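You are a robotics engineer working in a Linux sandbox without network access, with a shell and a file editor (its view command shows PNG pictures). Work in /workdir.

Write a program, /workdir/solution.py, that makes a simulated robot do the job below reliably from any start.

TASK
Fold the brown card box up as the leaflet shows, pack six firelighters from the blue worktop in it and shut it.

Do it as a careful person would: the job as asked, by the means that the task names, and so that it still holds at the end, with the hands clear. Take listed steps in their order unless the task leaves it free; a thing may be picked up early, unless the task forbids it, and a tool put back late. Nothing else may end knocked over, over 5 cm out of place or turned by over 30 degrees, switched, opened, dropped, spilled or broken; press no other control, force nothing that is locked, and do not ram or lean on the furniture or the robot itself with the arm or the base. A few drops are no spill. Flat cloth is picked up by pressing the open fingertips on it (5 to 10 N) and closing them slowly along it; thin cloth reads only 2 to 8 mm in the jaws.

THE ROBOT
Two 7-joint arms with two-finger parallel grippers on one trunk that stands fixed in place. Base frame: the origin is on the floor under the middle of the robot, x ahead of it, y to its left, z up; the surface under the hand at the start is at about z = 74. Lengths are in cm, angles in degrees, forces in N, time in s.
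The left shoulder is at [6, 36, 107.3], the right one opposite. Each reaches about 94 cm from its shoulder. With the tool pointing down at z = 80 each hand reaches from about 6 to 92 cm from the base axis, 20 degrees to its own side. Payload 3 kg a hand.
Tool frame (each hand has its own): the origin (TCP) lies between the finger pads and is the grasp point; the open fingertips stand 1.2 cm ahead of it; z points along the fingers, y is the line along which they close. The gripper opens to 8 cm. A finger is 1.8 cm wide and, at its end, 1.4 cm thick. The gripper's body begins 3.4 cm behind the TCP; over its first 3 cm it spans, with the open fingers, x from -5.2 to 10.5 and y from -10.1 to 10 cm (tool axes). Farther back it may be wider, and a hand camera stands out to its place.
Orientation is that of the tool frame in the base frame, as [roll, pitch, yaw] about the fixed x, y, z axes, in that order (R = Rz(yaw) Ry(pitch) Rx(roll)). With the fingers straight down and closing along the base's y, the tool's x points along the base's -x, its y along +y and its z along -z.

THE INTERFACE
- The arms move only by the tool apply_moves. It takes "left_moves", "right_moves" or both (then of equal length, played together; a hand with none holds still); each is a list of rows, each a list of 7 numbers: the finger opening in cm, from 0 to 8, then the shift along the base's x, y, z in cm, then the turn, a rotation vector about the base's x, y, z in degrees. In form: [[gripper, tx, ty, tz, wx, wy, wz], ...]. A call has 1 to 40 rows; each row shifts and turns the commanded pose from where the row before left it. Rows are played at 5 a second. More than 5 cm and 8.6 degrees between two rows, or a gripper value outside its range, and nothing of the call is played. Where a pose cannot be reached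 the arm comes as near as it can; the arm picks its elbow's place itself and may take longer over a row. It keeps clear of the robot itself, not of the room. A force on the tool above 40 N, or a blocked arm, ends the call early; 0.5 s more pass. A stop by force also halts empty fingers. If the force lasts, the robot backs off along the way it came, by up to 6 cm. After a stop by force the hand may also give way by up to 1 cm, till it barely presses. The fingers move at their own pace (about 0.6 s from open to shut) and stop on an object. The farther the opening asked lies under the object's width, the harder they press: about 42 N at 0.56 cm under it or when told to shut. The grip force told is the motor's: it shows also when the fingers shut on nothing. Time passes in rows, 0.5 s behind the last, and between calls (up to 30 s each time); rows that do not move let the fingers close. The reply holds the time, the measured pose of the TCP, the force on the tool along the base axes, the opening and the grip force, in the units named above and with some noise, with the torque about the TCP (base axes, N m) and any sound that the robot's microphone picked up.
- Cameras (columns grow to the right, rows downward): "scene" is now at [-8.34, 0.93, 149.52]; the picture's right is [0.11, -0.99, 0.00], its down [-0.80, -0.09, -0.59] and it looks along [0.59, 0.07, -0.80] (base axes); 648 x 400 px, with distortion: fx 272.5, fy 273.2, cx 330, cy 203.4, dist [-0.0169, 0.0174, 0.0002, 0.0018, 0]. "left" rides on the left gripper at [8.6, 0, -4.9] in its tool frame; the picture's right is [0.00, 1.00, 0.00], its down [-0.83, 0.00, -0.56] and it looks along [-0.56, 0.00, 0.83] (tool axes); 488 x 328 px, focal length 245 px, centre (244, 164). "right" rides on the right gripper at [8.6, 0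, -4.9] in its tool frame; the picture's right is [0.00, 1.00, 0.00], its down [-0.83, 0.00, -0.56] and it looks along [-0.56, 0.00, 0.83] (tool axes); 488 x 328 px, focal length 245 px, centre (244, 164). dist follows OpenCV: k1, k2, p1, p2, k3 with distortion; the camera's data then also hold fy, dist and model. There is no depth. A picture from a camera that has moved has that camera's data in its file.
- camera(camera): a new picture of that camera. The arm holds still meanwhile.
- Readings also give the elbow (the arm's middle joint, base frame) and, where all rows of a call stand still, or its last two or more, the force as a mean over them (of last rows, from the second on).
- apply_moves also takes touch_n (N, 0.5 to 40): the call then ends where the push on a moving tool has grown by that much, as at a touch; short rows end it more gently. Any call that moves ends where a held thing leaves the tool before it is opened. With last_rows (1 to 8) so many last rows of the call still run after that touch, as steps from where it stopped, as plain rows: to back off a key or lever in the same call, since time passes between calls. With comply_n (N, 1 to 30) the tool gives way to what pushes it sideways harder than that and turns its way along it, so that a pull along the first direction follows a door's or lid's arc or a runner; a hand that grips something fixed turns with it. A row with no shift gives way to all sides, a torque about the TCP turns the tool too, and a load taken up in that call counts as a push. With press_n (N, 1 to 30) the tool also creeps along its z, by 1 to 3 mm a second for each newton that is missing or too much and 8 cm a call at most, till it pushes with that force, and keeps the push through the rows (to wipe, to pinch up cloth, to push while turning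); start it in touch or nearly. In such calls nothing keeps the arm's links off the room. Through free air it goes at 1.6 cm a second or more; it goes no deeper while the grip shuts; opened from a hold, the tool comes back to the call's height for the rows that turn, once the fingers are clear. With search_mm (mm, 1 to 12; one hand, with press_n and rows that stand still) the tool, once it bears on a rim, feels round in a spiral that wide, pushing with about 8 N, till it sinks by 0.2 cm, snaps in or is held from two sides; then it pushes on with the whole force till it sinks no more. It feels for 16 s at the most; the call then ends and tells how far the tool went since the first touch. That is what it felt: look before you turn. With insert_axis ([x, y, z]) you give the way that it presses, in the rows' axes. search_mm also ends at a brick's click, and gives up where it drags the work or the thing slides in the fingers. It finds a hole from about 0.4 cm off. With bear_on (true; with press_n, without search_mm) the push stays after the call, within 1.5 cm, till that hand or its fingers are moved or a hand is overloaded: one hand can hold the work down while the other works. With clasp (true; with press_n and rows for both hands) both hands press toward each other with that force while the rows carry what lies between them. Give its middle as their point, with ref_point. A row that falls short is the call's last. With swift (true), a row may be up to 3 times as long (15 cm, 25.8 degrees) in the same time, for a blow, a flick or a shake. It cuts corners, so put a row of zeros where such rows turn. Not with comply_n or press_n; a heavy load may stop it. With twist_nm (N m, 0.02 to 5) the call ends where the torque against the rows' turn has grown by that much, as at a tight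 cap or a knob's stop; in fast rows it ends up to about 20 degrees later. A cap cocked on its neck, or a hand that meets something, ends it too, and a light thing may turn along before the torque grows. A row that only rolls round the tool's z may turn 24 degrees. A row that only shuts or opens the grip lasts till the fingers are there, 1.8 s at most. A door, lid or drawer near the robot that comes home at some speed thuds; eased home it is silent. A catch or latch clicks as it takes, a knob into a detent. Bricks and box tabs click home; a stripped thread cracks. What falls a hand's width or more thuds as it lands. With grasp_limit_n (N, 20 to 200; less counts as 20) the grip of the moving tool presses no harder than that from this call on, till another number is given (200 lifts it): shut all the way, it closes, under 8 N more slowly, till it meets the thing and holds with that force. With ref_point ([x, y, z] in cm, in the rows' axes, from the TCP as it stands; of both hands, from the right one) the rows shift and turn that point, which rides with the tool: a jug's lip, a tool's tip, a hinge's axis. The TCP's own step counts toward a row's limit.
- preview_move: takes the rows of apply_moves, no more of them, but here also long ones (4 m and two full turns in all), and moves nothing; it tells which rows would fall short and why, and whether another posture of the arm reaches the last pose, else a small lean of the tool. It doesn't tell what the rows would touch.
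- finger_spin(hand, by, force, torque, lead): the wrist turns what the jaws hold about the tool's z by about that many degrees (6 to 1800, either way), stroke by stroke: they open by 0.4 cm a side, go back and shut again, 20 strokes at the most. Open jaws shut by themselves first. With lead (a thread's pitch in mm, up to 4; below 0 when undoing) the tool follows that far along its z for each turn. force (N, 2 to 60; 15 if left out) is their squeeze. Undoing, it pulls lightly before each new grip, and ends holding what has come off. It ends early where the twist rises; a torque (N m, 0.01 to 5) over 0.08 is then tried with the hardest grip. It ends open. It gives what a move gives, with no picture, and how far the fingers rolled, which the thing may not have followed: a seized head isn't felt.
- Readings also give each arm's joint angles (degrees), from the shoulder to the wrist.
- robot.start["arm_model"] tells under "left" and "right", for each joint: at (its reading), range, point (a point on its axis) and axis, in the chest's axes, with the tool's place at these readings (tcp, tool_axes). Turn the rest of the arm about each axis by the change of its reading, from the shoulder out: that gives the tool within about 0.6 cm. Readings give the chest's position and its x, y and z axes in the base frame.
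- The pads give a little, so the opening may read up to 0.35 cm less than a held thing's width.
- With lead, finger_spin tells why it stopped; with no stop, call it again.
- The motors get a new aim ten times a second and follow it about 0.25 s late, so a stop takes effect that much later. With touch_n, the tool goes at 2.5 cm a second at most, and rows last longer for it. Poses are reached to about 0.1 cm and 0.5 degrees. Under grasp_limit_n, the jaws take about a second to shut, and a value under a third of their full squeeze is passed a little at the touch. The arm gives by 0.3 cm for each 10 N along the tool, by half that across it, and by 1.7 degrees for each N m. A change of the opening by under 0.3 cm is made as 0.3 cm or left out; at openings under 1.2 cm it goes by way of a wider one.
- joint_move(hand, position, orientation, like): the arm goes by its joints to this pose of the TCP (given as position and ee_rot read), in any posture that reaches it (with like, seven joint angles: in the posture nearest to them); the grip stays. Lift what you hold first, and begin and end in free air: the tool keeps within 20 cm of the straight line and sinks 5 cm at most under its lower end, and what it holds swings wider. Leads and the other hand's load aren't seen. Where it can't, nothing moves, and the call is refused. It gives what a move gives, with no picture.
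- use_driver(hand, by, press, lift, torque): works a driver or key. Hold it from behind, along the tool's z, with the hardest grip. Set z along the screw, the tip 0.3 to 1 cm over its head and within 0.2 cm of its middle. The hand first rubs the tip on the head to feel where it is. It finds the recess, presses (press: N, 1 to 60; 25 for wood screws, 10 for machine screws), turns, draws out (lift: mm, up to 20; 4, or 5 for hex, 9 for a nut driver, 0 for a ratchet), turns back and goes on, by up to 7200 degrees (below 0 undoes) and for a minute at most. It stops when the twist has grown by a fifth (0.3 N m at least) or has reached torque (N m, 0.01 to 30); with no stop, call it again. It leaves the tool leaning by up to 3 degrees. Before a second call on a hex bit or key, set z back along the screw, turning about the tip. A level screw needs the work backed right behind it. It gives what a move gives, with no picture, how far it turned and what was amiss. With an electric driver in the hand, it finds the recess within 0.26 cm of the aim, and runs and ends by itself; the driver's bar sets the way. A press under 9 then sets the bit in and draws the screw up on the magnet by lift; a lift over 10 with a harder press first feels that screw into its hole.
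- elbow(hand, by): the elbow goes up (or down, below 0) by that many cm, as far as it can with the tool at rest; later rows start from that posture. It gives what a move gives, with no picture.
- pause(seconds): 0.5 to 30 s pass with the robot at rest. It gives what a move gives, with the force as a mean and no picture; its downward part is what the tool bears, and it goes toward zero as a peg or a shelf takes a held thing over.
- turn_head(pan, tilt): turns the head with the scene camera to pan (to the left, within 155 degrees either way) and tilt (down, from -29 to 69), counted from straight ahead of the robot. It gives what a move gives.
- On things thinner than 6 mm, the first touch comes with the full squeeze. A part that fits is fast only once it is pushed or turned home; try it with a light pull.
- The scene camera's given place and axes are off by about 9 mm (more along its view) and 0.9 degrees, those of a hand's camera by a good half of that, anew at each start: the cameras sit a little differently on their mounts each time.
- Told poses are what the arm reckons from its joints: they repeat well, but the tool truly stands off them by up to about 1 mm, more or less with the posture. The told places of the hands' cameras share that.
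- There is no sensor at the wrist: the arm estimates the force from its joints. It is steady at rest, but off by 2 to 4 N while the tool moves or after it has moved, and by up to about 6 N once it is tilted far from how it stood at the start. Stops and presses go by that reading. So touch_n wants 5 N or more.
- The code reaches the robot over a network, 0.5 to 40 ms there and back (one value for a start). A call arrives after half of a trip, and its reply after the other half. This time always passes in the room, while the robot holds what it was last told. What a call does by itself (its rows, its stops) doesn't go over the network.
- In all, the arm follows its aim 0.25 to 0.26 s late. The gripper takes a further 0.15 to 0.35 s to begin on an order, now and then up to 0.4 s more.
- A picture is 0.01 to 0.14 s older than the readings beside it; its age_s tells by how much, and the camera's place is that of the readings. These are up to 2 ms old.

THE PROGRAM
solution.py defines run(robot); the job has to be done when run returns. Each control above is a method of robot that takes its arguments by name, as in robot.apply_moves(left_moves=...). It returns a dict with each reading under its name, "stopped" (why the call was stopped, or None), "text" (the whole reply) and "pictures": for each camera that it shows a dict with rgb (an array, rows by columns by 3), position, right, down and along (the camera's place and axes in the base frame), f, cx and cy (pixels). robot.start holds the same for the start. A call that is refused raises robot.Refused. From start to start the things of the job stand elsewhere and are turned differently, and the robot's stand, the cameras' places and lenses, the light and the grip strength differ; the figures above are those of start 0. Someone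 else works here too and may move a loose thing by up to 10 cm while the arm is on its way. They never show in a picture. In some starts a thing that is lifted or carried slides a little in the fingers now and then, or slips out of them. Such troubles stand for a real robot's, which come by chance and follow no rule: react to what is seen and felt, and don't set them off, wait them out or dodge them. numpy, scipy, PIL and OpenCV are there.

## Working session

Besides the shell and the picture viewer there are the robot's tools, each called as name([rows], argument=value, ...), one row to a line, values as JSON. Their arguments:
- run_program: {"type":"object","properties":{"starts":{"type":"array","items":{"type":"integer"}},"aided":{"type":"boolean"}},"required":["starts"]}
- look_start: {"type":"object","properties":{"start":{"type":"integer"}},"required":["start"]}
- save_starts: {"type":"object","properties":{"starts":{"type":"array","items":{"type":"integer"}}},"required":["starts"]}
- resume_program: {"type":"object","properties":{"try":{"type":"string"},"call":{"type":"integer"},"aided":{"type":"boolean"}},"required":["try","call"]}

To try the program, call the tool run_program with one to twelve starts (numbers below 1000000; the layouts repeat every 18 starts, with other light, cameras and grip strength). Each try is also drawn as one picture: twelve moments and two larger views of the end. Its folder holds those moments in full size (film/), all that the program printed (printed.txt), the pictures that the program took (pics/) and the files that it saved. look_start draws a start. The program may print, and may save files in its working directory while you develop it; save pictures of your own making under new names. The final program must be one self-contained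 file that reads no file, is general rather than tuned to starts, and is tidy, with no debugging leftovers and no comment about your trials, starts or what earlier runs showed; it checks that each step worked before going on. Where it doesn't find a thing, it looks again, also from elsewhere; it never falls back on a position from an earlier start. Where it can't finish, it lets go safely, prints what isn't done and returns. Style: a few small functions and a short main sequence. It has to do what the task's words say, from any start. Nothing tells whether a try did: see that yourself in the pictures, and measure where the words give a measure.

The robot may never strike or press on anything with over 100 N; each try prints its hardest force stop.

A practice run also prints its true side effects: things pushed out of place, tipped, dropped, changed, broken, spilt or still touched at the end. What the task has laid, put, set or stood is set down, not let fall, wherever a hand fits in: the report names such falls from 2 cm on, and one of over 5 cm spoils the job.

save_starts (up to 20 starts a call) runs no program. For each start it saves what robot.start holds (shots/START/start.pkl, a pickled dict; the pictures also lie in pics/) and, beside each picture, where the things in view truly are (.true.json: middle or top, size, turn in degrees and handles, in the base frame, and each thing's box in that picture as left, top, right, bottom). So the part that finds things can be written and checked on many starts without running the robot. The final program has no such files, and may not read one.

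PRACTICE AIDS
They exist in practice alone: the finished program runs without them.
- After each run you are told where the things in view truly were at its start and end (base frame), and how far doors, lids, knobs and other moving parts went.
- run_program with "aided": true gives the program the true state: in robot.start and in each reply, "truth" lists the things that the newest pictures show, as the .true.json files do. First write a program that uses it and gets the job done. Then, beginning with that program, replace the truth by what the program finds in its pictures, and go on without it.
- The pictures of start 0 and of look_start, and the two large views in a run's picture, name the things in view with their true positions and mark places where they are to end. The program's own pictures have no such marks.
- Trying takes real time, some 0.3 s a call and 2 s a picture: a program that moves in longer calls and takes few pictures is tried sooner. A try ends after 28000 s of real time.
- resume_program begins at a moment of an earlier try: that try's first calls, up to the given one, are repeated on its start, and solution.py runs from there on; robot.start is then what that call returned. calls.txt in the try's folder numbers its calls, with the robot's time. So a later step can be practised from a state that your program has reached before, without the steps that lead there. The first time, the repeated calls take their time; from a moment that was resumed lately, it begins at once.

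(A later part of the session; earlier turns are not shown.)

```bash
cd /workdir; cat src/p1_motion.py src/p2_vision.py
```

```text
"""Fold a roll-end card box, pack six firelighters in it and shut it.

Lengths are in cm and angles in degrees. The box has its own frame: the origin lies on
the worktop under the middle of its base, u runs toward the lid and v to the left.
"""
import cv2
import numpy as np
from scipy.optimize import least_squares
from scipy.spatial.transform import Rotation

TABLE, CARD = 74.0, 0.3
TIP, FINGER, HALF_FINGER = 1.22, 1.4, 0.88   # tips ahead of the TCP, thickness, half width
HANDS = ("left", "right")
SIGN = {"left": 1, "right": -1}
OTHER = {"left": "right", "right": "left"}


class Failed(Exception):
    """A step did not go as it should."""


# ---------------------------------------------------------------- geometry

def sin(a):
    return np.sin(np.radians(a))


def cos(a):
    return np.cos(np.radians(a))


def unit(a):
    return np.array([cos(a), sin(a)])


def heading(d):
    return np.degrees(np.arctan2(d[1], d[0]))


def wrap(a):
    return (a + 180) % 360 - 180


def rx(a):
    return Rotation.from_euler("x", a, degrees=True)


def ry(a):
    return Rotation.from_euler("y", a, degrees=True)


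def rz(a):
    return Rotation.from_euler("z", a, degrees=True)


def down(azimuth):
    """Fingers straight down, with the hand's camera toward the azimuth."""
    return rz(azimuth - 180) * ry(180)


def put(point, turn, opening, part=(0, 0, 0)):
    """The pose that brings a part of the tool, given in tool axes, to a point."""
    return np.array(point, float) - turn.apply(part), turn, opening


def raised(pose, by):
    return (pose[0] + (0, 0, by), *pose[1:])


def lean_and_azimuth(turn):
    z = turn.apply([0, 0, 1])
    axis = np.cross([0, 0, -1], z)
    size = np.linalg.norm(axis)
    lean = axis / max(size, 1e-9) * np.arctan2(size, -z[2])
    return lean, heading((Rotation.from_rotvec(-lean) * turn).apply([1, 0, 0]))


def from_shoulder(hand, point):
    return np.array([point[0] - 6, point[1] - 36 * SIGN[hand]])


def twist(hand, point, azimuth):
    """How far the wrist is wound up; it can go from about -25 to 295."""
    return (SIGN[hand] * (azimuth - heading(from_shoulder(hand, point))) + 45) % 360 - 45


class Frame:
    """An upright frame on the worktop."""

    def __init__(self, x, y, yaw):
        self.origin, self.yaw, self.turn = np.array([x, y, TABLE]), yaw, rz(yaw)

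    def __call__(self, *point):
        return self.origin + self.turn.apply(point)

    def put(self, point, turn, opening, part=(0, 0, 0)):
        return put(self(*point), self.turn * turn, opening, part)

    def moved(self, pose, *by):
        return (pose[0] + self.turn.apply(by), *pose[1:])


# ---------------------------------------------------------------- arms

class Arms:
    """Moves the hands along ways: lists of poses (position, orientation, opening)."""

    def __init__(self, robot):
        self.robot, self.reply, self.clicks = robot, robot.start, 0
        self.aim = {hand: (*self.pose(hand), 8) for hand in HANDS}

    def call(self, control, **arguments):
        try:
            reply = getattr(self.robot, control)(**arguments)
        except self.robot.Refused as refusal:
            raise Failed(f"the robot refused a call: {refusal}") from refusal
        self.reply = {**self.reply, **reply}
        self.clicks += sum(line.count("click") for line in reply["text"].splitlines()
                           if line.startswith("heard"))
        return reply

    def pose(self, hand):
        return (np.array(self.reply[hand + "_position"], float),
                Rotation.from_euler("xyz", self.reply[hand + "_ee_rot"], degrees=True))

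    def force(self, hand):
        return np.array(self.reply[hand + "_wrist_force"])

    def width(self, hand):
        return self.reply[hand + "_grip_width"]

    def take_stock(self, *hands):
        """Go on from where the hands really are."""
        for hand in hands:
            self.aim[hand] = (*self.pose(hand), self.aim[hand][2])

    def rows(self, hand, way, step, turn):
        rows = []
        for goal in way:
            shift = goal[0] - self.aim[hand][0]
            spin = (goal[1] * self.aim[hand][1].inv()).as_rotvec(degrees=True)
            n = int(max(np.linalg.norm(shift) / step, np.linalg.norm(spin) / turn) - 1e-6) + 1
            rows += [[float(x) for x in (goal[2], *shift / n, *spin / n)]] * n
            self.aim[hand] = goal
        return rows

    def move(self, ways, step=4.5, turn=8, **options):
        """Play the ways from the last aim on; tell why that stopped, if it did."""
        rows = {hand: self.rows(hand, way, step, turn) for hand, way in ways.items()}
        n = max(map(len, rows.values()))
        for played in rows.values():
            played += [[played[-1][0], 0, 0, 0, 0, 0, 0]] * (n - len(played))
        for i in range(0, n, 40):
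            moves = {hand + "_moves": played[i:i + 40] for hand, played in rows.items()}
            if self.call("apply_moves", **moves, **options)["stopped"]:
                self.take_stock(*HANDS)
                return self.reply["stopped"]
        return None

    def work(self, ways, step=4.5, turn=8, **options):
        """Play ways that nothing should stop."""
        stopped = self.move(ways, step, turn, **options)
        if stopped:
            raise Failed(stopped)

    def is_at(self, hand, goal):
        position, turn = self.pose(hand)
        return (np.linalg.norm(position - goal[0]) < 0.6
                and np.degrees((turn * goal[1].inv()).magnitude()) < 5)

    def go(self, ways, step=4.5):
        """Move through free air and make sure that the hands arrive."""
        for _ in range(2):
            self.take_stock(*ways)
            self.work(ways, step)
            if all(self.is_at(hand, way[-1]) for hand, way in ways.items()):
                return
            ways = {hand: way[-1:] for hand, way in ways.items()}
        raise Failed("a hand could not get to its place")

    def travel(self, goals, height=95):
        """Go up, across and down, winding the wrists the way they can go."""
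        ways = {}
        for hand, goal in goals.items():
            start, turn = self.pose(hand)
            start[2] = max(start[2], height)
            end = np.array([*goal[0][:2], max(goal[0][2], height)])
            (lean0, azimuth0), (lean1, azimuth1) = lean_and_azimuth(turn), lean_and_azimuth(goal[1])
            twist0, twist1 = twist(hand, start, azimuth0), twist(hand, end, azimuth1)
            ways[hand] = [(start, turn, self.aim[hand][2])]
            for t in np.linspace(0, 1, 2 + int(abs(twist1 - twist0) / 60))[1:]:
                point = start + t * (end - start)
                azimuth = (heading(from_shoulder(hand, point))
                           + SIGN[hand] * (twist0 + t * (twist1 - twist0)))
                lean = Rotation.from_rotvec(lean0 + t * (lean1 - lean0))
                ways[hand].append((point, lean * down(azimuth), goal[2]))
            ways[hand].append(goal)
        self.go(ways)

    def rest(self):
        """Take the hands aside, and unwind an arm whose posture has drifted."""
        homes = {hand: put([52, 40 * s, 101], down(90 * s), 8) for hand, s in SIGN.items()}
        try:
            self.travel(homes)
        except Failed:
            if min(self.pose(hand)[0][2] for hand in HANDS) < 94:
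                raise
        for hand, home in homes.items():
            joints = self.reply[hand + "_joint angles"]
            if abs(joints[0] - joints[2]) > 20 or not self.is_at(hand, home):
                self.call("joint_move", hand=hand, position=home[0].tolist(),
                          orientation=home[1].as_euler("xyz", degrees=True).tolist(),
                          like=[0, 0, 0, 130, 0, 50, -90])
                self.take_stock(hand)

    def grip(self, hand, opening, rows=2, **options):
        return self.move({hand: [(*self.aim[hand][:2], opening)] * rows}, **options)

    def pinch(self, hand, force, least=0.1, most=0.7):
        """Shut the jaws and make sure that they hold something of the expected width."""
        self.grip(hand, 0, 3, grasp_limit_n=force)
        if not least < self.width(hand) < most:
            raise Failed("the fingers missed their hold")

    def press(self, hand, force, **options):
        """Bear on what lies just under the fingers, gently at first."""
        self.grip(hand, self.aim[hand][2], 6, press_n=6)
        for _ in range(3):
            self.take_stock(hand)
            if not self.grip(hand, self.aim[hand][2], 8, press_n=force, **options):
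                return self.take_stock(hand)
        raise Failed("a hand could not bear on the box")

    def let_go(self):
        """Loosen both hands, draw them back along their fingers and take them aside."""
        self.take_stock(*HANDS)
        ways = {}
        for hand in HANDS:
            position, turn = self.pose(hand)
            opening = min(self.width(hand) + 1, 8)
            ways[hand] = [(position, turn, opening)] * 4
            ways[hand].append((position - turn.apply([0, 0, 5]), turn, opening))
        self.move(ways, 1.5)
        self.rest()

    def wait(self, seconds):
        self.call("pause", seconds=seconds)


# ---------------------------------------------------------------- the box

def mirrored(half):
    return half + [(u, -v) for u, v in reversed(half)]


def panels():
    """Name: (parent, a point of the crease, outward direction, outline in the flat blank)."""
    table = {
        "base": (None, (0, 0), 0, mirrored([(-7.16, 9.15), (7.17, 9.15)])),
        "front": ("base", (-7.16, 0), 180, mirrored([(-11.06, 9.15), (-7.16, 9.15)])),
        "top": ("front", (-11.06, 0), 180, mirrored([(-11.71, 8.7), (-11.06, 8.7)])),
        "inner": ("top", (-11.71, 0), 180, mirrored([(-15.3, 8.7), (-11.71, 8.7)])),
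        "back": ("base", (7.17, 0), 0, mirrored([(7.17, 9.15), (11.1, 9.15)])),
        "lid": ("back", (11.05, 0), 0, mirrored([(11.05, 8.75), (24.39, 8.75)])),
        "flap": ("lid", (24.39, 0), 0, mirrored([(24.39, 8.15), (27.43, 7.05)])),
    }
    for side, s in SIGN.items():
        for name, parent, (u, v), outward, outline in (
            (" side", "base", (0, 9.15), 90,
             [(-6.83, 9.15), (6.83, 9.15), (6.83, 13.05), (-6.83, 13.05)]),
            (" front ear", side + " side", (-6.83, 11), 180,
             [(-6.83, 9.4), (-6.83, 12.85), (-9.7, 12.85), (-11.75, 11.9), (-11.75, 9.4)]),
            (" back ear", side + " side", (6.83, 11), 0,
             [(6.83, 9.4), (6.83, 12.85), (9.55, 12.85), (11.55, 11.8), (11.55, 9.4)]),
            (" wing", "lid", (19.5, 8.7), 90,
             [(11.8, 8.7), (12.6, 10.1), (13.8, 11.1), (15.3, 11.7), (22.5, 11.7), (23.7, 8.7)]),
            (" tab", "inner", (0, 0), 0, [(-15.6, 3.2), (-15.6, 6.7), (-15.3, 6.7), (-15.3, 3.2)]),
        ):
            table[side + name] = (parent, (u, s * v), s * outward, [(a, s * b) for a, b in outline])
    return table


PANELS = panels()
SLABS = {name: np.array([(u, v, z) for z in (0, CARD) for u, v in panel[3]])
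         for name, panel in PANELS.items()}
FOLDS = [name for name in PANELS if name != "base" and "tab" not in name]


def placings(box):
    """Every panel's turn and shift, for a box given by x, y, yaw and its fold angles."""
    placed = {None: (rz(box["yaw"]).as_matrix(), np.array([box["x"], box["y"], TABLE]))}
    for name, (parent, hinge, outward, _) in PANELS.items():
        axis = np.array([sin(outward), -cos(outward), 0])
        fold = cv2.Rodrigues(axis * np.radians(box.get(name, 0)))[0]
        pivot = np.array([*hinge, CARD / 2])
        turn, shift = placed[parent]
        placed[name] = turn @ fold, shift + turn @ (pivot - fold @ pivot)
    return placed


def corners(box):
    placed = placings(box)
    return [SLABS[name] @ placed[name][0].T + placed[name][1] for name in PANELS]


# ---------------------------------------------------------------- pictures

def thick(mask, size):
    """What is left of a mask without its slivers."""
    return cv2.erode(mask.astype("u1"), np.ones((size, size))) > 0


class View:
    """One picture. The mount is how far its camera sits off the place that is told."""

    def __init__(self, camera, picture, mount):
        self.camera, self.picture, self.mount = camera, picture, mount
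        rgb = picture["rgb"] if camera == "scene" else picture["rgb"][:238]   # not the fingers
        rgb = cv2.GaussianBlur(rgb.astype("f4"), (0, 0), 0.7)
        hue = (rgb[..., 0] - rgb[..., 2]) / (rgb.sum(2) + 20)
        worktop = np.median(rgb[hue < np.percentile(hue, 12)], axis=0)
        rgb *= worktop.mean() / worktop
        self.warmth = rgb[..., 0] - rgb[..., 2]
        self.hue = self.warmth / (rgb.sum(2) + 20)   # grey 0.08, card 0.23, firelighter 0.33
        self.blue = (self.hue < 0.04) & (rgb.sum(2) > 0.4 * worktop.sum())
        self.brown = self.hue > 0.15
        self.card = self.brown & thick(~thick(self.hue > 0.29, 3), 7)

    def project(self, points, mount=None):
        told, mount = self.picture, self.mount if mount is None else mount
        axes = np.array([told["right"], told["down"], told["along"]], float)
        local = (points - np.array(told["position"])) @ axes.T - mount[:3]
        local = local @ cv2.Rodrigues(np.radians(mount[3:]))[0]
        flat = local[..., :2] / np.maximum(local[..., 2:], 1)
        k1, k2, p1, p2, _ = told.get("dist", [0] * 5)
        r2 = np.minimum((flat ** 2).sum(-1, keepdims=True), 4)
        flat = flat * (1 + k1 * r2 + k2 * r2 ** 2 + 2 * flat @ [[p2], [p1]]) + r2 * [p2, p1]
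        return flat * [told["f"], told.get("fy", told["f"])] + [told["cx"], told["cy"]]

    def read(self, image, pixels):
        pixels = pixels.astype("f4")
        return cv2.remap(image.astype("f4"), pixels[..., 0], pixels[..., 1], cv2.INTER_LINEAR)

    def plan(self, xs, ys, height):
        """The pixels of a level grid."""
        return self.project(np.stack(np.meshgrid(xs, ys, TABLE + height, indexing="ij"), -1)[:, :, 0])

    def draw(self, solids):
        mask = np.zeros(self.hue.shape, "u1")
        for solid in solids:
            hull = cv2.convexHull((self.project(solid) * 16).astype("i4"))
            cv2.fillConvexPoly(mask, hull, 1, shift=4)
        return mask > 0

    def misfit(self, solids):
        """The pixels that gainsay the solids' being there."""
        return np.where(self.draw(solids), ~self.brown, self.card)

    def shows(self, solids):
        drawn = self.draw(solids)
        wrong = thick(self.misfit(solids), 5) & ~thick(~drawn, 21)
        return wrong.sum() < 0.004 * drawn.sum()

    def outline(self, solids):
        """Points on the outer rim of the solids: pairs of corners, shares and normals."""
        pairs, shares, first = [], [], 0
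        pixels = self.project(np.concatenate(solids))
        for solid in solids:
            hull = first + cv2.convexHull(pixels[first:first + len(solid)].astype("f4"),
                                          returnPoints=False)[:, 0]
            for a, b in zip(hull, np.roll(hull, -1)):
                n = int(min(np.linalg.norm(pixels[b] - pixels[a]), 600) / 4)
                pairs += [(a, b)] * n
                shares += [(i + 0.5) / n for i in range(n)]
            first += len(solid)
        pairs, shares = np.array(pairs, int).reshape(-1, 2), np.array(shares)[:, None]
        along = pixels[pairs[:, 1]] - pixels[pairs[:, 0]]
        normals = along[:, ::-1] * [1, -1] / np.linalg.norm(along, axis=1, keepdims=True)
        points = pixels[pairs[:, 0]] + shares * along
        beyond = points[:, None] + normals[:, None] * [[2], [4]]
        free = self.read(self.draw(solids), beyond).max(1) < 0.1
        return pairs[free], shares[free], normals[free], points[free]

    def rim(self, points, normals, reach):
        """How far along each normal brown gives way to something else, and whether it does."""
        steps = np.arange(-reach - 2, reach + 2.1, 0.5)
        lines = points[:, None] + normals[:, None] * steps[:, None]
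        warmth, hue = self.read(self.warmth, lines), self.read(self.hue, lines)
        inside = self.read(np.ones_like(self.hue), lines).min(1) > 0.99
        drop = (hue[:, :-8] - hue[:, 8:]) * (hue[:, :-8] > 0.15) * (hue[:, 8:] < 0.13)
        rows, best = np.arange(len(points)), (drop * (1 - 0.02 * abs(steps[4:-4]))).argmax(1)
        found = inside & (drop[rows, best] > 0.09)
        around = warmth[rows[:, None], best[:, None] + np.arange(9)]
        high, low = around[:, :1], around[:, -1:]
        share = np.clip((around - low) / np.maximum(high - low, 1), 0, 1).sum(1)
        return steps[best] + 0.5 * (share - 0.5), found

    def firelighters(self):
        """The middles of the bright orange rings."""
        xs, ys = np.arange(17, 95, 0.1), np.arange(-68, 68, 0.1)
        pixels = self.plan(xs, ys, 2.7)
        r = 0.1 * np.hypot(*np.mgrid[-29:30, -29:30])
        face, around = (r > 0.9) & (r < 2.2), (r > 2.35) & (r < 2.9)

        def mean(image, ring):
            return cv2.filter2D(self.read(image, pixels), -1, ring / ring.sum())

        score = mean(self.warmth, face) - mean(self.warmth, around)
        peaks = (score == cv2.dilate(score, np.ones((55, 55)))) & (mean(self.hue, r < 1.7) > 0.27)
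        return [np.array([xs[i], ys[j]]) for i, j in np.argwhere(peaks & (score > 10))]

    def edges(self):
        """Where the worktop ends toward the robot, along a number of lines."""
        xs = np.arange(41.5, 17, -0.05)
        pixels = self.plan(xs, np.arange(-30, 31, 2), 0)
        blue, brown = self.read(self.blue, pixels), self.read(self.brown, pixels)
        inside = self.read(np.ones_like(self.hue), pixels) > 0.99
        return [xs[i] for j, i in enumerate(np.argmax(blue < 0.5, axis=0))
                if inside[:i + 20, j].all() and not brown[:i + 20, j].any()]


def search(views, box, steps):
    """Change the box's numbers, one at a time and ever finer, till it covers what is seen."""
    def cost(trial):
        solids = corners(trial)
        return (sum(view.misfit(solids).sum() for view in views)
                + sum(30 * abs(trial[name] - box[name]) / step for name, step in steps.items()))

    best = box
    for share in (1, 1, 0.4, 0.4, 0.15):
        for name, step in steps.items():
            values = best[name] + share * step * np.arange(-3, 4)
            best = min(({**best, name: value} for value in values
                        if name not in FOLDS or -20 <= value <= 135), key=cost)
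    return best


def refine(views, box, spread, mounts=(), reaches=(6, 3, 2)):
    """Fit the box, and the mounts of the named cameras, to the rims in the views.

    The spread tells which of the box's numbers are free, and how far off each may be.
    """
    names = list(spread)
    cameras = {view.camera: view.mount for view in views if view.camera in mounts}
    guess = np.concatenate([[box[name] for name in names], *cameras.values()])
    scale = np.concatenate([list(spread.values()), np.ones(6 * len(cameras))])

    def unpack(values):
        return ({**box, **dict(zip(names, values))},
                dict(zip(cameras, values[len(names):].reshape(-1, 6))))

    def misses(values):
        trial, moved = unpack(values)
        points, found = np.concatenate(corners(trial)), []
        for view, (pairs, shares, normals, seen) in zip(views, rims):
            spots = points[pairs[:, 0]] * (1 - shares) + points[pairs[:, 1]] * shares
            found.append(((view.project(spots, moved.get(view.camera)) - seen) * normals).sum(1))
        return np.concatenate([*found, (values - guess) / scale])

    values = guess
    for reach in reaches:
        rims, solids = [], corners(unpack(values)[0])
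        for view in views:
            pairs, shares, normals, points = view.outline(solids)
            offsets, found = view.rim(points, normals, reach)
            seen = points + normals * offsets[:, None]
            rims.append((pairs[found], shares[found], normals[found], seen[found]))
        values = least_squares(misses, values, loss="cauchy", f_scale=reach / 3,
                               x_scale=scale, max_nfev=12).x
        for camera, mount in unpack(values)[1].items():
            cameras[camera][:] = mount
    return unpack(values)[0]


PLACE = {"x": 4, "y": 4, "yaw": 10}


def locate(view, box):
    """Search for the box all over the worktop, turned any way."""
    starts = ({**box, "x": 48, "y": 0, "yaw": yaw} for yaw in range(0, 360, 60))
    return min((search([view], start, PLACE) for start in starts),
               key=lambda found: view.misfit(corners(found)).sum())


class Job:
    """What is known of the box and the worktop, and the looks that keep it up to date."""

    def __init__(self, robot):
        self.arms, self.edge, self.scene = Arms(robot), None, None
        self.mounts = {camera: np.zeros(6) for camera in ("scene", *HANDS)}
        self.box = dict.fromkeys([*PLACE, *FOLDS], 0.0)

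    @property
    def frame(self):
        return Frame(*(self.box[name] for name in PLACE))

    def spot(self, panel, u, v, z, **angles):
        """Where a point of the flat blank lies in the box's frame, with these folds changed."""
        turn, shift = placings({**self.box, **dict.fromkeys(PLACE, 0), **angles})[panel]
        return turn @ (u, v, z) + shift - (0, 0, TABLE)

    def view(self, camera):
        picture = self.arms.call("camera", camera=camera)["pictures"][camera]
        return View(camera, picture, self.mounts[camera])

    def overview(self):
        self.arms.rest()
        self.scene = self.view("scene")

    def side_views(self, forward=0, height=101):
        """Look at the box with both hands, from its left and right."""
        x, y, _ = self.frame(6, 0, 0)
        x, y = np.clip(x, 43, 60) + forward, np.clip(y, -14, 14)
        self.arms.travel({hand: put([x, y + 19 * s, height], down(90 * s), 8)
                          for hand, s in SIGN.items()})
        return [self.view(hand) for hand in HANDS]

    def survey(self):
        """Find the flat blank, tune the cameras on it and measure the worktop's edge."""
        for forward in (0, 4, -1):
            for mount in self.mounts.values():
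                mount[:] = 0
            self.overview()
            self.box = locate(self.scene, self.box)
            views, middle = self.side_views(forward, 104), self.frame(6, 0, 0)
            middle[0] = min(middle[0], 58)
            for hand, s in SIGN.items():
                self.arms.rest()
                for azimuth, distance, tilt in ((75, 36, 10), (120, 30, 34), (185, 38, 0)):
                    turn = rz(azimuth * s) * ry(-tilt) * down(0)
                    eye = middle - distance * turn.apply([-0.65, 0, 0.76])
                    self.arms.travel({hand: put(eye, turn, 8, (8.6, 0, -4.9))})
                    views.append(self.view(hand))
            self.overview()
            self.box = refine([self.scene, *views], self.box, PLACE, self.mounts, (16, 10, 6, 3, 2))
            edges = views[0].edges() + views[1].edges()
            if len(edges) > 5 and all(view.shows(corners(self.box)) for view in views):
                self.edge = np.median(edges)
                return
        raise Failed("the flat blank was not found")

    def look(self, folds=()):
        """Measure the box anew, and above all the folds that have been worked on."""
        for forward, height in ((0, 101), (5, 106), (-1, 110)):
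            self.overview()
            self.box = search([self.scene], self.box, PLACE)
            views = [self.scene, *self.side_views(forward, height)]
            self.box = search(views, self.box,
                              {**dict.fromkeys(folds, 25), "x": 0.5, "y": 0.5, "yaw": 1.5})
            spread = {name: 5 if name in folds else 0.5 for name in FOLDS}
            self.box = refine(views, self.box, {**spread, **PLACE})
            if all(view.shows(corners(self.box)) for view in views):
                return self.arms.rest()
            self.box, folds = locate(self.scene, self.box), FOLDS
        raise Failed("the box could not be made out")

    def approach(self, goals):
        """Bring hands near the box, and see that the box has stayed where it was."""
        self.arms.travel(goals)
        if thick(self.scene.card & self.view("scene").blue, 3).sum() > 20:
            raise Failed("the box has been moved")
```

```bash
cd /workdir; cat src/p3_steps.py
```

```text
def attempt(job, what, action, done, expected=(), where=None, tries=3):
    """Repeat an action, with the box where it needs it, till a look shows that it is done."""
    for _ in range(tries):
        if done():
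            return
        if where:
            place(job, *where)
        try:
            action()
            job.box.update(expected)
        except Failed as trouble:
            print(f"{what}: {trouble}")
            job.arms.let_go()
        job.look(list(expected))
    if not done():
        raise Failed(f"{what} did not succeed")


# ---------------------------------------------------------------- moving the box about

class Crease(Frame):
    """Stands under a crease of the flat blank: y points out over its flap, z up."""

    def __init__(self, frame, name, offset=(0, 0), camera=None):
        _, hinge, outward, outline = PANELS[name]
        super().__init__(*frame(*np.add(hinge, offset), 0)[:2], frame.yaw + outward - 90)
        self.length = max(np.subtract(outline, hinge) @ unit(outward))
        self.flip = rz(0 if camera is None else camera - outward - 90)

    def pose(self, y, z, roll, opening, part=(0, 0, 0)):
        position, turn, _ = self.put((0, y, z), rx(roll) * down(180), opening, part)
        return position, turn * self.flip, opening

    def grasp(self, angle, r, opening, lift=0):
        """The jaws on both faces of the flap, when that stands at the angle."""
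        return self.pose(r * cos(angle), CARD / 2 + lift + r * sin(angle), angle - 90, opening)


def route(job, goal):
    """Frames from the box's place toward the goal; a large turn is made where there is room."""
    start, turn = job.frame, wrap(goal.yaw - job.box["yaw"])
    hub = np.array([max(job.edge + 19, 45), 0, TABLE])
    stops = [(start(6, 0, 0), 0)]
    if abs(turn) > 15:
        stops += [(hub, 0), (hub, turn if abs(turn) < 130 else turn / 2)]
    if abs(turn) < 130:
        stops.append((goal(6, 0, 0), turn))
    frames = []
    for (a, turn_a), (b, turn_b) in zip(stops, stops[1:]):
        for t in np.linspace(0, 1, 2 + int(np.linalg.norm(b - a) / 2 + abs(turn_b - turn_a) / 5)):
            yaw = start.yaw + turn_a + t * (turn_b - turn_a)
            frames.append(Frame(*(a + t * (b - a))[:2] - 6 * unit(yaw), yaw))
    return frames


def strain(hand, way):
    """How badly a way suits a hand."""
    twists = np.array([twist(hand, pose[0], lean_and_azimuth(pose[1])[1]) for pose in way])
    reaches = np.array([np.linalg.norm(from_shoulder(hand, pose[0])) for pose in way])
    return abs(twists - 135).max() + 8 * max(abs(reaches - 52).max() - 12, 0)


def drag(job, frames):
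    """Take the flat blank along under the fingertips of both hands."""
    arms, yaw = job.arms, (frames[0].yaw + frames[-1].yaw) / 2
    diagonal = max((36, 144, 216, 324), key=lambda angle: sin(yaw + angle))
    ways = {hand: [frame.put((*(5, 0) + 13.6 * s * unit(diagonal), CARD), down(110 * s - yaw), 0,
                             (0, 0, TIP)) for frame in frames] for hand, s in SIGN.items()}
    job.approach({hand: raised(way[0], 9) for hand, way in ways.items()})
    arms.go({hand: [raised(way[0], 0.4)] for hand, way in ways.items()}, 3)
    arms.work({hand: [raised(way[0], 0.4)] * 6 for hand, way in ways.items()}, press_n=7)
    arms.aim = {hand: way[0] for hand, way in ways.items()}
    arms.work(ways, 1, 3, press_n=7)
    arms.move({hand: [raised(way[-1], z) for z in (1, 9)] for hand, way in ways.items()}, 2)


def steer(job, frames, sides):
    """Take the box along by one of its raised sides."""
    def way(side, camera, r=3, opening=0, lift=0.15):
        return [Crease(frame, side, camera=camera).grasp(job.box[side], r, opening, lift)
                for frame in frames]

    arms = job.arms
    hand, *hold = min(((hand, side, camera) for hand in HANDS for side in sides
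                       for camera in (0, 180)), key=lambda k: strain(k[0], way(*k[1:])))
    job.approach({hand: way(*hold, 10, 4)[0]})
    arms.go({hand: way(*hold, 3, 4, 0)[:1]}, 2)
    arms.pinch(hand, 30)
    arms.work({hand: way(*hold) + way(*hold, lift=0)[-1:]}, 2.5, 6)
    arms.grip(hand, 3)
    arms.go({hand: way(*hold, 10, 3)[-1:]})


def place(job, goal, within):
    """Bring the box to the goal frame, as near along x as is asked."""
    def there():
        x, y, _ = abs(job.frame(6, 0, 0) - goal(6, 0, 0))
        return x < within and y < 2 and abs(wrap(goal.yaw - job.box["yaw"])) < 2.5

    def carry():
        frames = route(job, goal)
        sides = [name for name in ("left side", "right side") if job.box[name] > 50]
        steer(job, frames, sides) if sides else drag(job, frames)
        job.box.update(zip(PLACE, (*frames[-1].origin[:2], frames[-1].yaw)))

    attempt(job, "moving the box", carry, there, tries=7)


def at_edge(job, name):
    """The place at which the flap stands out over the worktop's front edge."""
    _, hinge, outward, _ = PANELS[name]
    x = job.edge - 2.8 + Crease(job.frame, name).length
    return Frame(*(x, 0) - rz(180 - outward).apply([*hinge, 0])[:2], 180 - outward), 0.4


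def in_middle(job, yaw=-90):
    """The place at which both hands can work on the box."""
    return Frame(max(job.edge + 14, 45), -6 * sin(yaw), yaw), 1.5


def hold_down(job, hand, u, v, azimuth, force=20):
    pose = job.frame.put((u, v, CARD + 0.4), down(azimuth), 0, (0, 0, TIP))
    job.approach({hand: raised(pose, 9)})
    job.arms.go({hand: [pose]}, 3)
    job.arms.press(hand, force, bear_on=True)


# ---------------------------------------------------------------- folding

def scoop(job, hand, crease):
    """Hook an overhanging flap from below and take it by its faces; tell how far out."""
    arms, lean, lap, opening = job.arms, 19, 1.5, 5.4
    pin = crease.length - lap / sin(lean) - 0.5

    def tip(z):
        return crease.pose(pin + z * sin(lean) / cos(lean), 0.2 + z, -lean, opening,
                           (0, -opening / 2, TIP))

    job.approach({hand: tip(10)})
    arms.go({hand: [tip(2.3)]}, 2)
    arms.work({hand: [tip(0)]}, 0.5)
    arms.grip(hand, 0, 6, grasp_limit_n=20)
    r = crease.length - lap + TIP
    crease.origin[:2] += (arms.aim[hand][0] - crease.grasp(90 - lean, r, 0)[0])[:2]
    for _ in range(3):
        if not arms.move({hand: [crease.grasp(90 - lean, r, 0, 0.4)]}, 0.15):
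            break
    arms.pinch(hand, 200)
    return r


def curl(job, name):
    """Bend a flap up at the worktop's edge. It springs back to about 68 degrees."""
    arms, crease = job.arms, Crease(job.frame, name)
    r = scoop(job, "right", crease)
    arms.work({"right": [crease.grasp(a, r, 0, 0.4) for a in np.linspace(78, 120, 7)]}, turn=3)
    arms.wait(6)
    arms.work({"right": [crease.grasp(a, r, 0, lift)
                         for a, lift in ((105, 0.3), (90, 0.2), (76, 0.1))]}, turn=4)
    arms.grip("right", 3)
    arms.go({"right": [crease.grasp(76, 10, 3)]})


def raise_flap(job, name):
    attempt(job, f"raising the {name}", lambda: curl(job, name),
            lambda: job.box[name] > 55, {name: 68}, at_edge(job, name))


def overbend(job, hand, crease, start, end, r):
    """Push a raised flap far over with the shut fingers, so that it stays upright."""
    def tip(angle):
        return crease.pose(r * cos(angle) + CARD / 2 * sin(angle),
                           CARD / 2 * (1 - cos(angle)) + r * sin(angle), 0, 0, (0, -FINGER, TIP))

    arms = job.arms
    beside = crease.pose(crease.length * max(cos(start), 0) + 1.2,
                         min(r, crease.length * sin(start) - 0.6), 0, 0, (0, -FINGER, TIP))
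    arms.travel({hand: raised(beside, 7)})
    arms.go({hand: [beside]}, 2)
    unloaded = arms.force(hand)
    arms.work({hand: [tip(a) for a in np.linspace(max(start, 75), 140, 8)]}, 0.5)
    for angle in np.linspace(147, end, int((end - 143) / 4)):
        arms.work({hand: [tip(angle)]})
        if np.linalg.norm(arms.force(hand) - unloaded) > 16:
            break
    arms.wait(7)
    arms.work({hand: [tip(a) for a in np.linspace(135, 85, 6)]}, 0.7)
    arms.go({hand: [crease.moved(tip(85), 0, 0.5, 6)]}, 2)


def fold_sides(job):
    def square_up(name):
        hold_down(job, "right", 18, 0, 0)
        overbend(job, "left", Crease(job.frame, name, (2, 0), 180), job.box[name], 175, 3.2)

    for name in ("left side", "right side"):
        raise_flap(job, name)
    for name in ("left side", "right side"):
        ears = {name.replace("side", end + " ear"): -15 for end in ("front", "back")}
        attempt(job, f"squaring the {name}", lambda: square_up(name),
                lambda: job.box[name] > 82, {name: 88, **ears}, in_middle(job))


def swing_ear(job, side, end):
    """Take an ear by its faces and swing it far in, while the other hand holds the blank."""
    arms, frame, name = job.arms, job.frame, f"{side} {end} ear"
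    s, e, hand = SIGN[side], 1 if end == "back" else -1, "right" if end == "back" else "left"

    def grasp(angle, opening, z=3.15):
        along = np.array([e * cos(angle), -s * sin(angle), 0])
        return frame.put((e * 6.83, s * 9.2, z) + 3.3 * along, down(heading(along)), opening)

    hold_down(job, OTHER[hand], *((-14, -5 * s, 180) if end == "back" else (20, 0, 0)), force=15)
    start = max(job.box[name], 0)
    arms.travel({hand: grasp(start, 4, 10)})
    arms.go({hand: [grasp(start, 4)]}, 2)
    arms.pinch(hand, 25)
    arms.work({hand: [grasp(a, 0) for a in np.linspace(start, 142, 12)]}, turn=6)
    arms.wait(6)
    arms.work({hand: [grasp(a, 0) for a in np.linspace(142, 85, 6)]}, turn=6)
    arms.grip(hand, 2.5)
    arms.go({hand: [grasp(85, 2.5, 10)]})


def fold_ears(job):
    for end in ("front", "back"):
        for side in HANDS:
            name = f"{side} {end} ear"
            attempt(job, f"folding the {name}", lambda: swing_ear(job, side, end),
                    lambda: job.box[name] > 65, {name: 82}, in_middle(job))


def lift_front(job):
    """Take the end of the front wall's strip and lift it, while the left hand holds a side."""
    arms, crease = job.arms, Crease(job.frame, "inner", (0, -7.4))
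    r = scoop(job, "right", crease)
    side = Crease(job.frame, "left side", (2.5, 0), 0)
    arms.travel({"left": side.grasp(89, 10, 4.5)})
    arms.go({"left": [side.grasp(89, 3, 4.5)]}, 2)
    arms.pinch("left", 200)
    arms.work({"left": [side.grasp(89, 2.8, 0)]})

    def lifted(wall, r=r, opening=0):
        pose = crease.grasp(71 + 0.57 * wall, r, opening, 0.4 * (1 - wall / 180))
        return crease.moved(pose, 0, -4.5 * (1 - cos(wall)), 4.5 * sin(wall))

    arms.work({"right": [lifted(wall) for wall in np.linspace(7, 55, 8)]}, 0.4, 3)
    arms.wait(6)
    arms.work({"right": [lifted(wall) for wall in (45, 38, 32)]}, 0.5, 3)
    arms.grip("right", 3)
    arms.go({"right": [lifted(32, 9, 3)]})
    arms.grip("left", 4.5)
    arms.go({"left": [side.grasp(89, 10, 4.5)]})


def break_top(job):
    """Clamp the strip across its last crease and bend the stiff crease next to it."""
    arms, frame, wall = job.arms, job.frame, job.box["front"]

    def clamp(wall, angle, opening=0, r=0.15):
        crease = job.spot("front", -11.06, 0, CARD / 2, front=wall)
        return frame.put(crease, ry(angle - 90) * down(-90), opening, (0, 0, TIP + r))

    job.approach({"right": clamp(wall, 66, 3.2, 7)})
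    arms.go({"right": [clamp(wall, 66, 3.2)]}, 1.5)
    arms.pinch("right", 200)
    arms.work({"right": [clamp(wall, 80), clamp(wall, 92), clamp(wall + 2, 105),
                         clamp(wall + 4, 118)]}, 0.4, 4)
    arms.wait(6)
    arms.work({"right": [clamp(wall + 2, 90)]}, 0.4, 4)
    arms.grip("right", 3)
    arms.go({"right": [clamp(wall + 2, 90, 3, 6)]})


def roll_front(job):
    """Push the front wall up, roll the inner wall over the ears and squeeze the two together."""
    arms, frame, gap = job.arms, job.frame, 2.8

    def finger(angles, r, behind):
        point = job.spot("inner", -11.71 - r, 0, 0, **dict(zip(("front", "top", "inner"), angles)))
        return frame.put(point, down(-90), gap, (0, -gap / 2 - behind, TIP))

    def astride(width, z, opening):
        return frame.put((-7.31, 0, z), down(-90), opening, (0, width / 2, TIP))

    hold_down(job, "left", 17, 3, 90)
    start = [job.box[name] for name in ("front", "top", "inner")]
    arms.travel({"right": frame.moved(finger(start, 2.6, FINGER), -1.5, 0, 7)})
    arms.go({"right": [frame.moved(finger(start, 2.6, FINGER), -1.5, 0, 0)]}, 2)
    arms.work({"right": [finger(angles, 2.6, FINGER)
                         for angles in np.linspace(start, (89, 62, 25), 6)]}, 0.5)
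    for angles in ((90, 72, 35), (90, 80, 45), (90, 85, 55)):
        arms.work({"right": [finger(angles, 1.6, 0)]}, 0.5)
    arms.go({"left": [raised(arms.aim["left"], 8)]})
    arms.work({"right": [astride(gap, 1.2, gap)]}, 0.3)
    arms.wait(6)
    for step in ((2.2, 1.3, 2.2), (1.7, 1.7, 1.7), (1.3, 2, 1.3), (1.3, 1.4, 1.3),
                 (0.95, 1.6, 0), (0.95, 1.2, 0), (0.95, 0.8, 0)):
        for _ in range(4):
            if not arms.move({"right": [astride(*step)]}, 0.1, grasp_limit_n=20):
                break
    arms.pinch("right", 200, 0.6, 1.3)
    arms.grip("right", 4)
    arms.go({"right": [astride(0.95, 9, 4)]}, 3)


def lock_front(job):
    """Press on the top of the front wall till its tabs click into their slots."""
    arms = job.arms
    pose = job.frame.put((-5.9, 0, 4.7), down(-90), 0, (0, 0, TIP))
    job.approach({"right": raised(pose, 6)})
    arms.go({"right": [pose]}, 2)
    for force in (10, 20, 28):
        arms.press("right", force, bear_on=True)
    arms.wait(7)
    arms.move({"right": [raised(pose, z) for z in (0.5, 6)]}, 1)


def fold_front(job):
    def strip():
        return job.box["top"] + job.box["inner"]

    attempt(job, "lifting the front wall", lambda: lift_front(job),
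            lambda: job.box["front"] > 15, {"front": 26, "inner": 28}, at_edge(job, "inner"))
    attempt(job, "breaking the wall's top", lambda: break_top(job),
            lambda: strip() > 45, {"front": 24, "top": 28, "inner": 29})
    attempt(job, "rolling the inner wall", lambda: roll_front(job),
            lambda: job.box["front"] > 80 and strip() > 150, {"front": 89, "top": 80, "inner": 100})
    attempt(job, "locking the tabs", lambda: lock_front(job),
            lambda: job.arms.clicks >= 2 and job.box["front"] > 80, {"top": 89, "inner": 90})
    job.box.update({"left front ear": 90, "right front ear": 90})


def fold_wings(job):
    def square_up(name):
        hold_down(job, "left", -1, 0, 180)
        overbend(job, "right", Crease(job.frame, name, (0.5, 0), 0), job.box[name], 163, 2.3)

    for name in ("left wing", "flap", "right wing"):
        raise_flap(job, name)
    for name in ("left wing", "right wing"):
        attempt(job, f"squaring the {name}", lambda: square_up(name),
                lambda: job.box[name] > 88, {name: 94}, in_middle(job))


def behind_lid(job, back, lid, camera, off=0):
    """The shut fingers, leaning by 50 degrees, against the outside of the lid."""
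    beyond = 1.54 * (back + lid < 40)   # a low lid lies with its end on the fingers' side
    point = job.spot("lid", 22.85 + beyond, 0, -off, back=back, lid=lid)
    side = HALF_FINGER * -cos(camera) * (1 if back + lid < 130 else -1)
    return job.frame.put(point, ry(50) * down(camera), 0, (side, 0, TIP - beyond))


def push_back(job):
    """Lift the lid by a wing, then push it upright from behind, which bends the back wall."""
    arms, frame = job.arms, job.frame

    def wing(back, opening=0, d=2.2):
        point = job.spot("lid", 21.05, 8.7, CARD / 2 + d, back=back, lid=0)
        return frame.put(point, ry(-0.55 * back) * down(0), opening)

    hold_down(job, "left", -4.6, 0, 180, 15)
    if job.box["back"] < 12:
        arms.travel({"right": wing(0, 4, 9)})
        arms.go({"right": [wing(0, 4)]}, 2)
        arms.pinch("right", 20)
        arms.work({"right": [wing(back) for back in range(5, 41, 5)]}, 1, 4)
        arms.wait(4)
        arms.work({"right": [wing(back) for back in (35, 30, 25, 22)]}, 1, 4)
        arms.grip("right", 3)
        arms.go({"right": [wing(22, 3, 8)]})
    low = behind_lid(job, 12, 0, 180)
    arms.travel({"right": frame.moved(low, 6, 0, 10)})
    arms.go({"right": [frame.moved(low, 4, 0, 0)]}, 2)
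    arms.work({"right": [behind_lid(job, back, 0, 180) for back in np.linspace(12, 92, 14)]}, 1)
    arms.wait(7)
    arms.work({"right": [behind_lid(job, back, 0, 180) for back in range(80, 39, -10)]}, 1.5)
    arms.go({"right": [frame.moved(arms.aim["right"], 6, 0, 3)]}, 3)


def raise_back(job):
    attempt(job, "raising the back wall", lambda: push_back(job),
            lambda: job.box["back"] > 30, {"back": 42, "lid": 6}, in_middle(job))
```

```bash
cd /workdir; cat src/p4_main.py; cat dev/hooks.py dev/build.py; ls runs | tail -8
```

```text
# ---------------------------------------------------------------- the firelighters

SLOTS = [(u, v) for u in (2.75, -2.3) for v in (5.1, 0, -5.1)]


def find_firelighters(job):
    """All six, from the head's camera and, if need be, from the hands' too."""
    for forward in (0, 10, -1):
        job.overview()
        found = job.scene.firelighters()
        for view in job.side_views(forward, 110) if len(found) < 6 else ():
            found += [seen for seen in view.firelighters() if room(seen, found) > 3]
        if len(found) == 6:
            job.arms.rest()
            return found
    raise Failed("not all six firelighters are in sight")


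def room(point, others):
    """The distance to the nearest of the others."""
    return min((np.linalg.norm(np.subtract(point[:2], other[:2])) for other in others), default=99)


def fetch(job, hand, spot, others, azimuth):
    """Take a firelighter, after a close look, with the fingers clear of the others."""
    def clearance(azimuth):
        return min(room(spot + side * unit(azimuth + 90), others) for side in (-4.2, 4.2))

    arms = job.arms
    azimuth = max(azimuth + np.array([0, 15, -15, 30, -30, 45, -45, 60, -60, 75, -75, 90]),
                  key=lambda a: min(clearance(a), 4.5))
    arms.travel({hand: put([*spot, TABLE + 12], down(azimuth), 7)})
    near = [seen for seen in job.view(hand).firelighters() if room(seen, [spot]) < 2]
    if not near:
        raise Failed("a firelighter is no longer where it was")
    arms.go({hand: [put([*near[0], TABLE + 6], down(azimuth), 7)]})
    arms.work({hand: [put([*near[0], TABLE + 2.3], down(azimuth), 7)]}, 1, touch_n=10)
    arms.pinch(hand, 20, 4, 4.9)


def deliver(job, hand, stops, azimuth, lift, floor=0):
    """Carry the firelighter low along the stops and set it down at the last."""
    arms = job.arms
    start, turn = arms.pose(hand)
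    way = [put([*stop[:2], TABLE + 2.3 + lift], down(azimuth), 0) for stop in stops]
    arms.work({hand: [(start + (0, 0, lift), turn, 0), *way]}, 2.5)
    arms.move({hand: [put([*stops[-1][:2], TABLE + 2.3 + floor], down(azimuth), 0)]}, 0.5, touch_n=7)
    arms.take_stock(hand)
    arms.grip(hand, 5.1)
    arms.go({hand: [put([*stops[-1][:2], TABLE + 8], down(azimuth), 5.1)]}, 2)


def shift_all(job, what, misplaced, move):
    """Move firelighters one by one till none is misplaced."""
    for _ in range(14):
        found = find_firelighters(job)
        wrong = [spot for spot in found if misplaced(spot)]
        if not wrong:
            return
        spot = min(wrong, key=lambda spot: abs(spot[1]))
        try:
            move("left" if spot[1] > 0 else "right", spot,
                 [other for other in found if other is not spot])
        except Failed as trouble:
            print(f"{what}: {trouble}")
            job.arms.let_go()
    raise Failed(f"{what} did not succeed")


def clear_space(job):
    def park(hand, spot, others):
        bays = [(max(job.edge + 10, 36) + 8 * i, y * SIGN[hand]) for y in (44, 52) for i in range(4)]
        fetch(job, hand, spot, others, 180)
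        deliver(job, hand, [max(bays, key=lambda bay: min(room(bay, others), 7.5))], 180, 3.2)

    shift_all(job, "clearing the worktop", lambda spot: abs(spot[1]) < 41, park)
    job.look()


def pack(job):
    def slots():
        return [job.frame(u, v, 0) for u, v in SLOTS]

    def put_in(hand, spot, others):
        job.look()
        s, free = SIGN[hand], [slot for slot in slots() if room(slot, others) > 3]
        slot = max(free, key=lambda slot: s * slot[1])
        fetch(job, hand, spot, others, 135 * s)
        stops = [slot + (0, 14 * s, 0), slot] if room(spot, [slot]) > 14 else [slot]
        deliver(job, hand, stops, job.box["yaw"] + 135 * s, 4.8, CARD)

    place(job, *in_middle(job, 0))
    shift_all(job, "packing", lambda spot: room(spot, slots()) > 1.2, put_in)


# ---------------------------------------------------------------- shutting

def close_lid(job):
    """Push the lid over against a stop at the front wall, tuck the flap in and press it home."""
    arms, frame = job.arms, job.frame

    def front(point, lean=52, off=0):
        return frame.put(point, ry(-lean) * down(0), 0, (HALF_FINGER, 0, TIP + off))

    def on_flap(lid, flap, lean=52, r=1.8, off=0):
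        return front(job.spot("flap", 24.39 + r, 0, 0, back=90, lid=lid, flap=flap), lean, off)

    def on_corner(lid, du=0, dz=0):
        """Open fingers astride the rear top corner: one behind the wall, one on the lid."""
        return frame.put((7.35 + du, 0, 3 + dz), ry(101 - lid) * down(90), 6, (0, 3, TIP))

    job.approach({"left": front((-10, 0, 11))})
    arms.go({"left": [front((-10, 0, 3.3))]}, 3)
    arms.work({"left": [front((-7.35, 0, 3.3))]}, 1)
    behind = behind_lid(job, 42, 0, 0, 3)
    arms.travel({"right": frame.moved(behind, 6, 0, 10)})
    arms.go({"right": [frame.moved(behind, 4, 0, 2), behind]}, 2)
    arms.work({"right": [behind_lid(job, back, 0, 0) for back in range(40, 89, 8)]}, 1)
    arms.work({"right": [behind_lid(job, np.interp(lid, (20, 48, 67), (86, 84, 86)), lid, 0)
                         for lid in range(11, 68, 4)]}, 0.7, 4)
    arms.work({"left": [front((-10, 0, 3.3)), on_flap(63, 68, off=3)]}, 2)
    arms.work({"left": [on_flap(63, 68), on_flap(65, 76)]}, 0.5)
    arms.work({"right": [behind_lid(job, 86, 67, 0, 2)]}, 1.5)
    arms.work({"right": [frame.moved(arms.aim["right"], 12, 0, 3), on_corner(62, 6, 6),
                         on_corner(62, 1.5, 1)]}, 2)
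    arms.work({"right": [on_corner(62, 0.7), on_corner(64)]}, 0.4)
    for lid, flap, lean, r in ((67, 82, 48, 2), (70, 92, 45, 2), (73, 102, 42, 2),
                               (76, 103, 40, 2), (79, 102, 38, 1.5), (82, 101, 36, 1)):
        arms.work({"left": [on_flap(lid, flap, lean, r)], "right": [on_corner(lid)]}, 0.25, 2)
    arms.work({"left": [frame.moved(arms.aim["left"], -2, 0, 0.6)]}, 0.25)
    arms.work({"left": [frame.moved(arms.aim["left"], -8, 0, 6)]}, 3)
    arms.work({"right": [on_corner(lid) for lid in (86, 90)]}, 0.25, 2)
    arms.wait(8)
    arms.work({"right": [on_corner(90, 0.6, 1)]}, 0.3)
    arms.go({"right": [on_corner(90, 0.6, 13)]}, 2)


def shut(job):
    attempt(job, "shutting the lid", lambda: close_lid(job),
            lambda: job.box["back"] > 82 and job.box["back"] + job.box["lid"] > 175,
            {"back": 88, "lid": 92}, in_middle(job))


# ---------------------------------------------------------------- the job

STEPS = (
    ("find the blank", Job.survey),
    ("clear a space", clear_space),
    ("fold up the sides", fold_sides),
    ("fold in the ears", fold_ears),
    ("roll the front wall into its slots", fold_front),
    ("fold the lid's wings and flap", fold_wings),
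    ("raise the back wall", raise_back),
    ("pack the firelighters", pack),
    ("shut the lid", shut),
)


def run(robot):
    job = Job(robot)
    for number, (_, step) in enumerate(STEPS):
        try:
            step(job)
        except Failed as trouble:
            print(f"Stopped: {trouble}. Not done:", "; ".join(name for name, _ in STEPS[number:]))
            try:
                job.arms.let_go()
            except Failed as trouble:
                print(f"The hands could not be cleared: {trouble}")
            return
    print("The box is folded, packed and shut.")


# ================================================================ dev hooks (never in the final file)
import json, sys, pickle, traceback
np.set_printoptions(precision=2, suppress=True, linewidth=200)
LOG = open("log.txt", "w")
def log(*a): print(*a, file=LOG, flush=True)
_print = print
def print(*a, **k):
    if "file" not in k: _print("PRINT", D.n, *a, file=LOG, flush=True)
    _print(*a, **k)
SHORT = {"front wall": "front", "wall top": "top", "inner wall": "inner", "back wall": "back", "lid flap": "flap",
         "left lid wing": "left wing", "right lid wing": "right wing"}
def abbr(k): return k.replace("left ", "L").replace("right ", "R").replace("front ear", "fe").replace("back ear", "be").replace("wing", "w").replace("side", "s")
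class D: n = 0; A = {}; live = {}; box = None; discs = []; job = None; shown = {}
def angles(A): return " ".join("%s:%d" % (abbr(k), round(v)) for k, v in A.items())
_call = Arms.call
def call(self, control, **kw):
    D.n += 1
    r = _call(self, control, **kw)
    T = r.get("truth", [])
    D.live = {SHORT.get(t["name"][15:], t["name"][15:]): t["now"] for t in T if "now" in t}
    D.A.update(D.live)
    for t in T:
        if t["name"] == "brown card box": D.box = (*t["centre"], t["yaw"] + 90)
    D.discs = [t["centre"] for t in T if t["name"] == "firelighter"]
    extra = [l for l in r.get("text", "").split("\n") if l and not l.startswith(("time_s", "left_", "right_", "chest", "head pan", "left joints allow", "right joints allow", "stops so far", "taken"))]
    f = sys._getframe(1); names = []
    while f and len(names) < 9:
        names.append("%s:%d" % (f.f_code.co_name, f.f_lineno)); f = f.f_back
    names = [n for n in names if n.split(":")[0] not in ("move", "work", "grip", "go", "call", "<lambda>", "attempt", "wait", "look_", "view")]
    if extra: log("  TEXT", D.n, names[:2], " | ".join(extra)[:200])
    if control in ("apply_moves", "pause") and not names[0].startswith("travel"):
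        changed = {k: v for k, v in D.live.items() if abs(v - D.shown.get(k, 0)) > 1.5}; D.shown.update(changed)
        hands = [h for h in HANDS if h + "_moves" in kw] or HANDS
        log("   .", D.n, names[0], *["%s g%.2f F%s" % (h[0], self.width(h), self.force(h).round().astype(int)) for h in hands], np.array(D.box or []), angles(changed))
    return r
Arms.call = call
def compare(job, tag):
    b = job.box
    err = np.array([b["x"] - D.box[0], b["y"] - D.box[1], wrap(b["yaw"] - D.box[3])]) if D.box else None
    log(tag, D.n, "t=%d" % job.arms.reply["time_s"], np.array([b["x"], b["y"], wrap(b["yaw"])]).round(1), "err", err,
        " ".join("%s:%d/%d" % (abbr(k), round(b[k]), round(D.A.get(k, 0))) for k in FOLDS if abs(b[k]) > 3 or abs(D.A.get(k, 0)) > 3))
    with open("states.txt", "a") as f:
        f.write(json.dumps(dict(n=D.n, step=D.step, box={k: float(v) for k, v in b.items()}, edge=float(job.edge or 0), clicks=job.arms.clicks,
                                mounts={k: v.tolist() for k, v in job.mounts.items()})) + "\n")
_look = Job.look
def look_(self, *a):
    try: _look(self, *a)
    finally: compare(self, "LOOK")
Job.look = look_
_shows = View.shows
def shows(self, solids):
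    ok = _shows(self, solids)
    if not ok:
        log("  BADVIEW", D.n, self.camera); im = self.picture["rgb"][:self.hue.shape[0], :, ::-1].copy()
        im[self.misfit(solids)] = (0, 0, 255); cv2.imwrite("bad_%d_%s.png" % (D.n, self.camera), im)
    return ok
View.shows = shows
_search = search
def search(views, box, steps):
    if len(views) == 3 and SAVE: pickle.dump(([(v.camera, v.picture, v.mount) for v in views], box, steps, dict(D.A), D.box), open("look_%04d.pkl" % D.n, "wb"))
    return _search(views, box, steps)
_attempt = attempt
def attempt(job, what, action, *a, **k):
    def act():
        log("DO", what, D.n); action()
    return _attempt(job, what, act, *a, **k)
def wrapped(i, name, step):
    def go(job):
        D.step = i
        if RESUME and i == RESUME["step"]:
            job.box, job.edge, job.arms.clicks, D.n = RESUME["box"], RESUME["edge"], RESUME["clicks"], RESUME["n"]
            job.mounts = {k: np.array(v) for k, v in RESUME["mounts"].items()}; job.overview()
        if (RESUME and i < RESUME["step"]) or i > LAST: return
        log("STEP", i, name, D.n)
        try: step(job)
        except Failed: raise
        except Exception: log(traceback.format_exc()); raise
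        D.step = i + 1; compare(job, "END")
        if i == 0: log("edge", job.edge, job.mounts)
    return name, go
STEPS = [wrapped(i, *s) for i, s in enumerate(STEPS)]
# build.py final | dev [last=N] [run=DIR call=N] [save=1] [extra=file]
import sys,json,py_compile,glob
src=''.join(open(f).read() for f in sorted(glob.glob('/workdir/src/p*.py')))
if sys.argv[1]!='final':
    o=dict(a.split('=') for a in sys.argv[2:]); R=None
    if 'run' in o:
        S=[json.loads(l) for l in open(glob.glob('/workdir/runs/%s*/states.txt'%o['run'])[0])]
        R=[s for s in S if s['n']<=int(o['call'])][-1]; print('resume at call',R['n'],'step',R['step'])
        if 'step' in o: R['step']=int(o['step'])
    src+='\nRESUME=%r\nLAST=%s\nSAVE=%s\n'%(R,o.get('last',99),o.get('save',1))+open('/workdir/dev/hooks.py').read()
    if 'extra' in o: src+=open('/workdir/dev/'+o['extra']).read()
open('/workdir/solution.py','w').write(src); py_compile.compile('/workdir/solution.py',doraise=True)
055_start1
056_start1
057_start0
057_start2
057_start3
059_start2
059_start3
060_start2
```

```bash
cd /workdir; nproc; free -g | head -2; python3 dev/build.py dev save=0
```

```text
2
               total        used        free      shared  buff/cache   available
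Mem:               3           0           3           0           0           3
```

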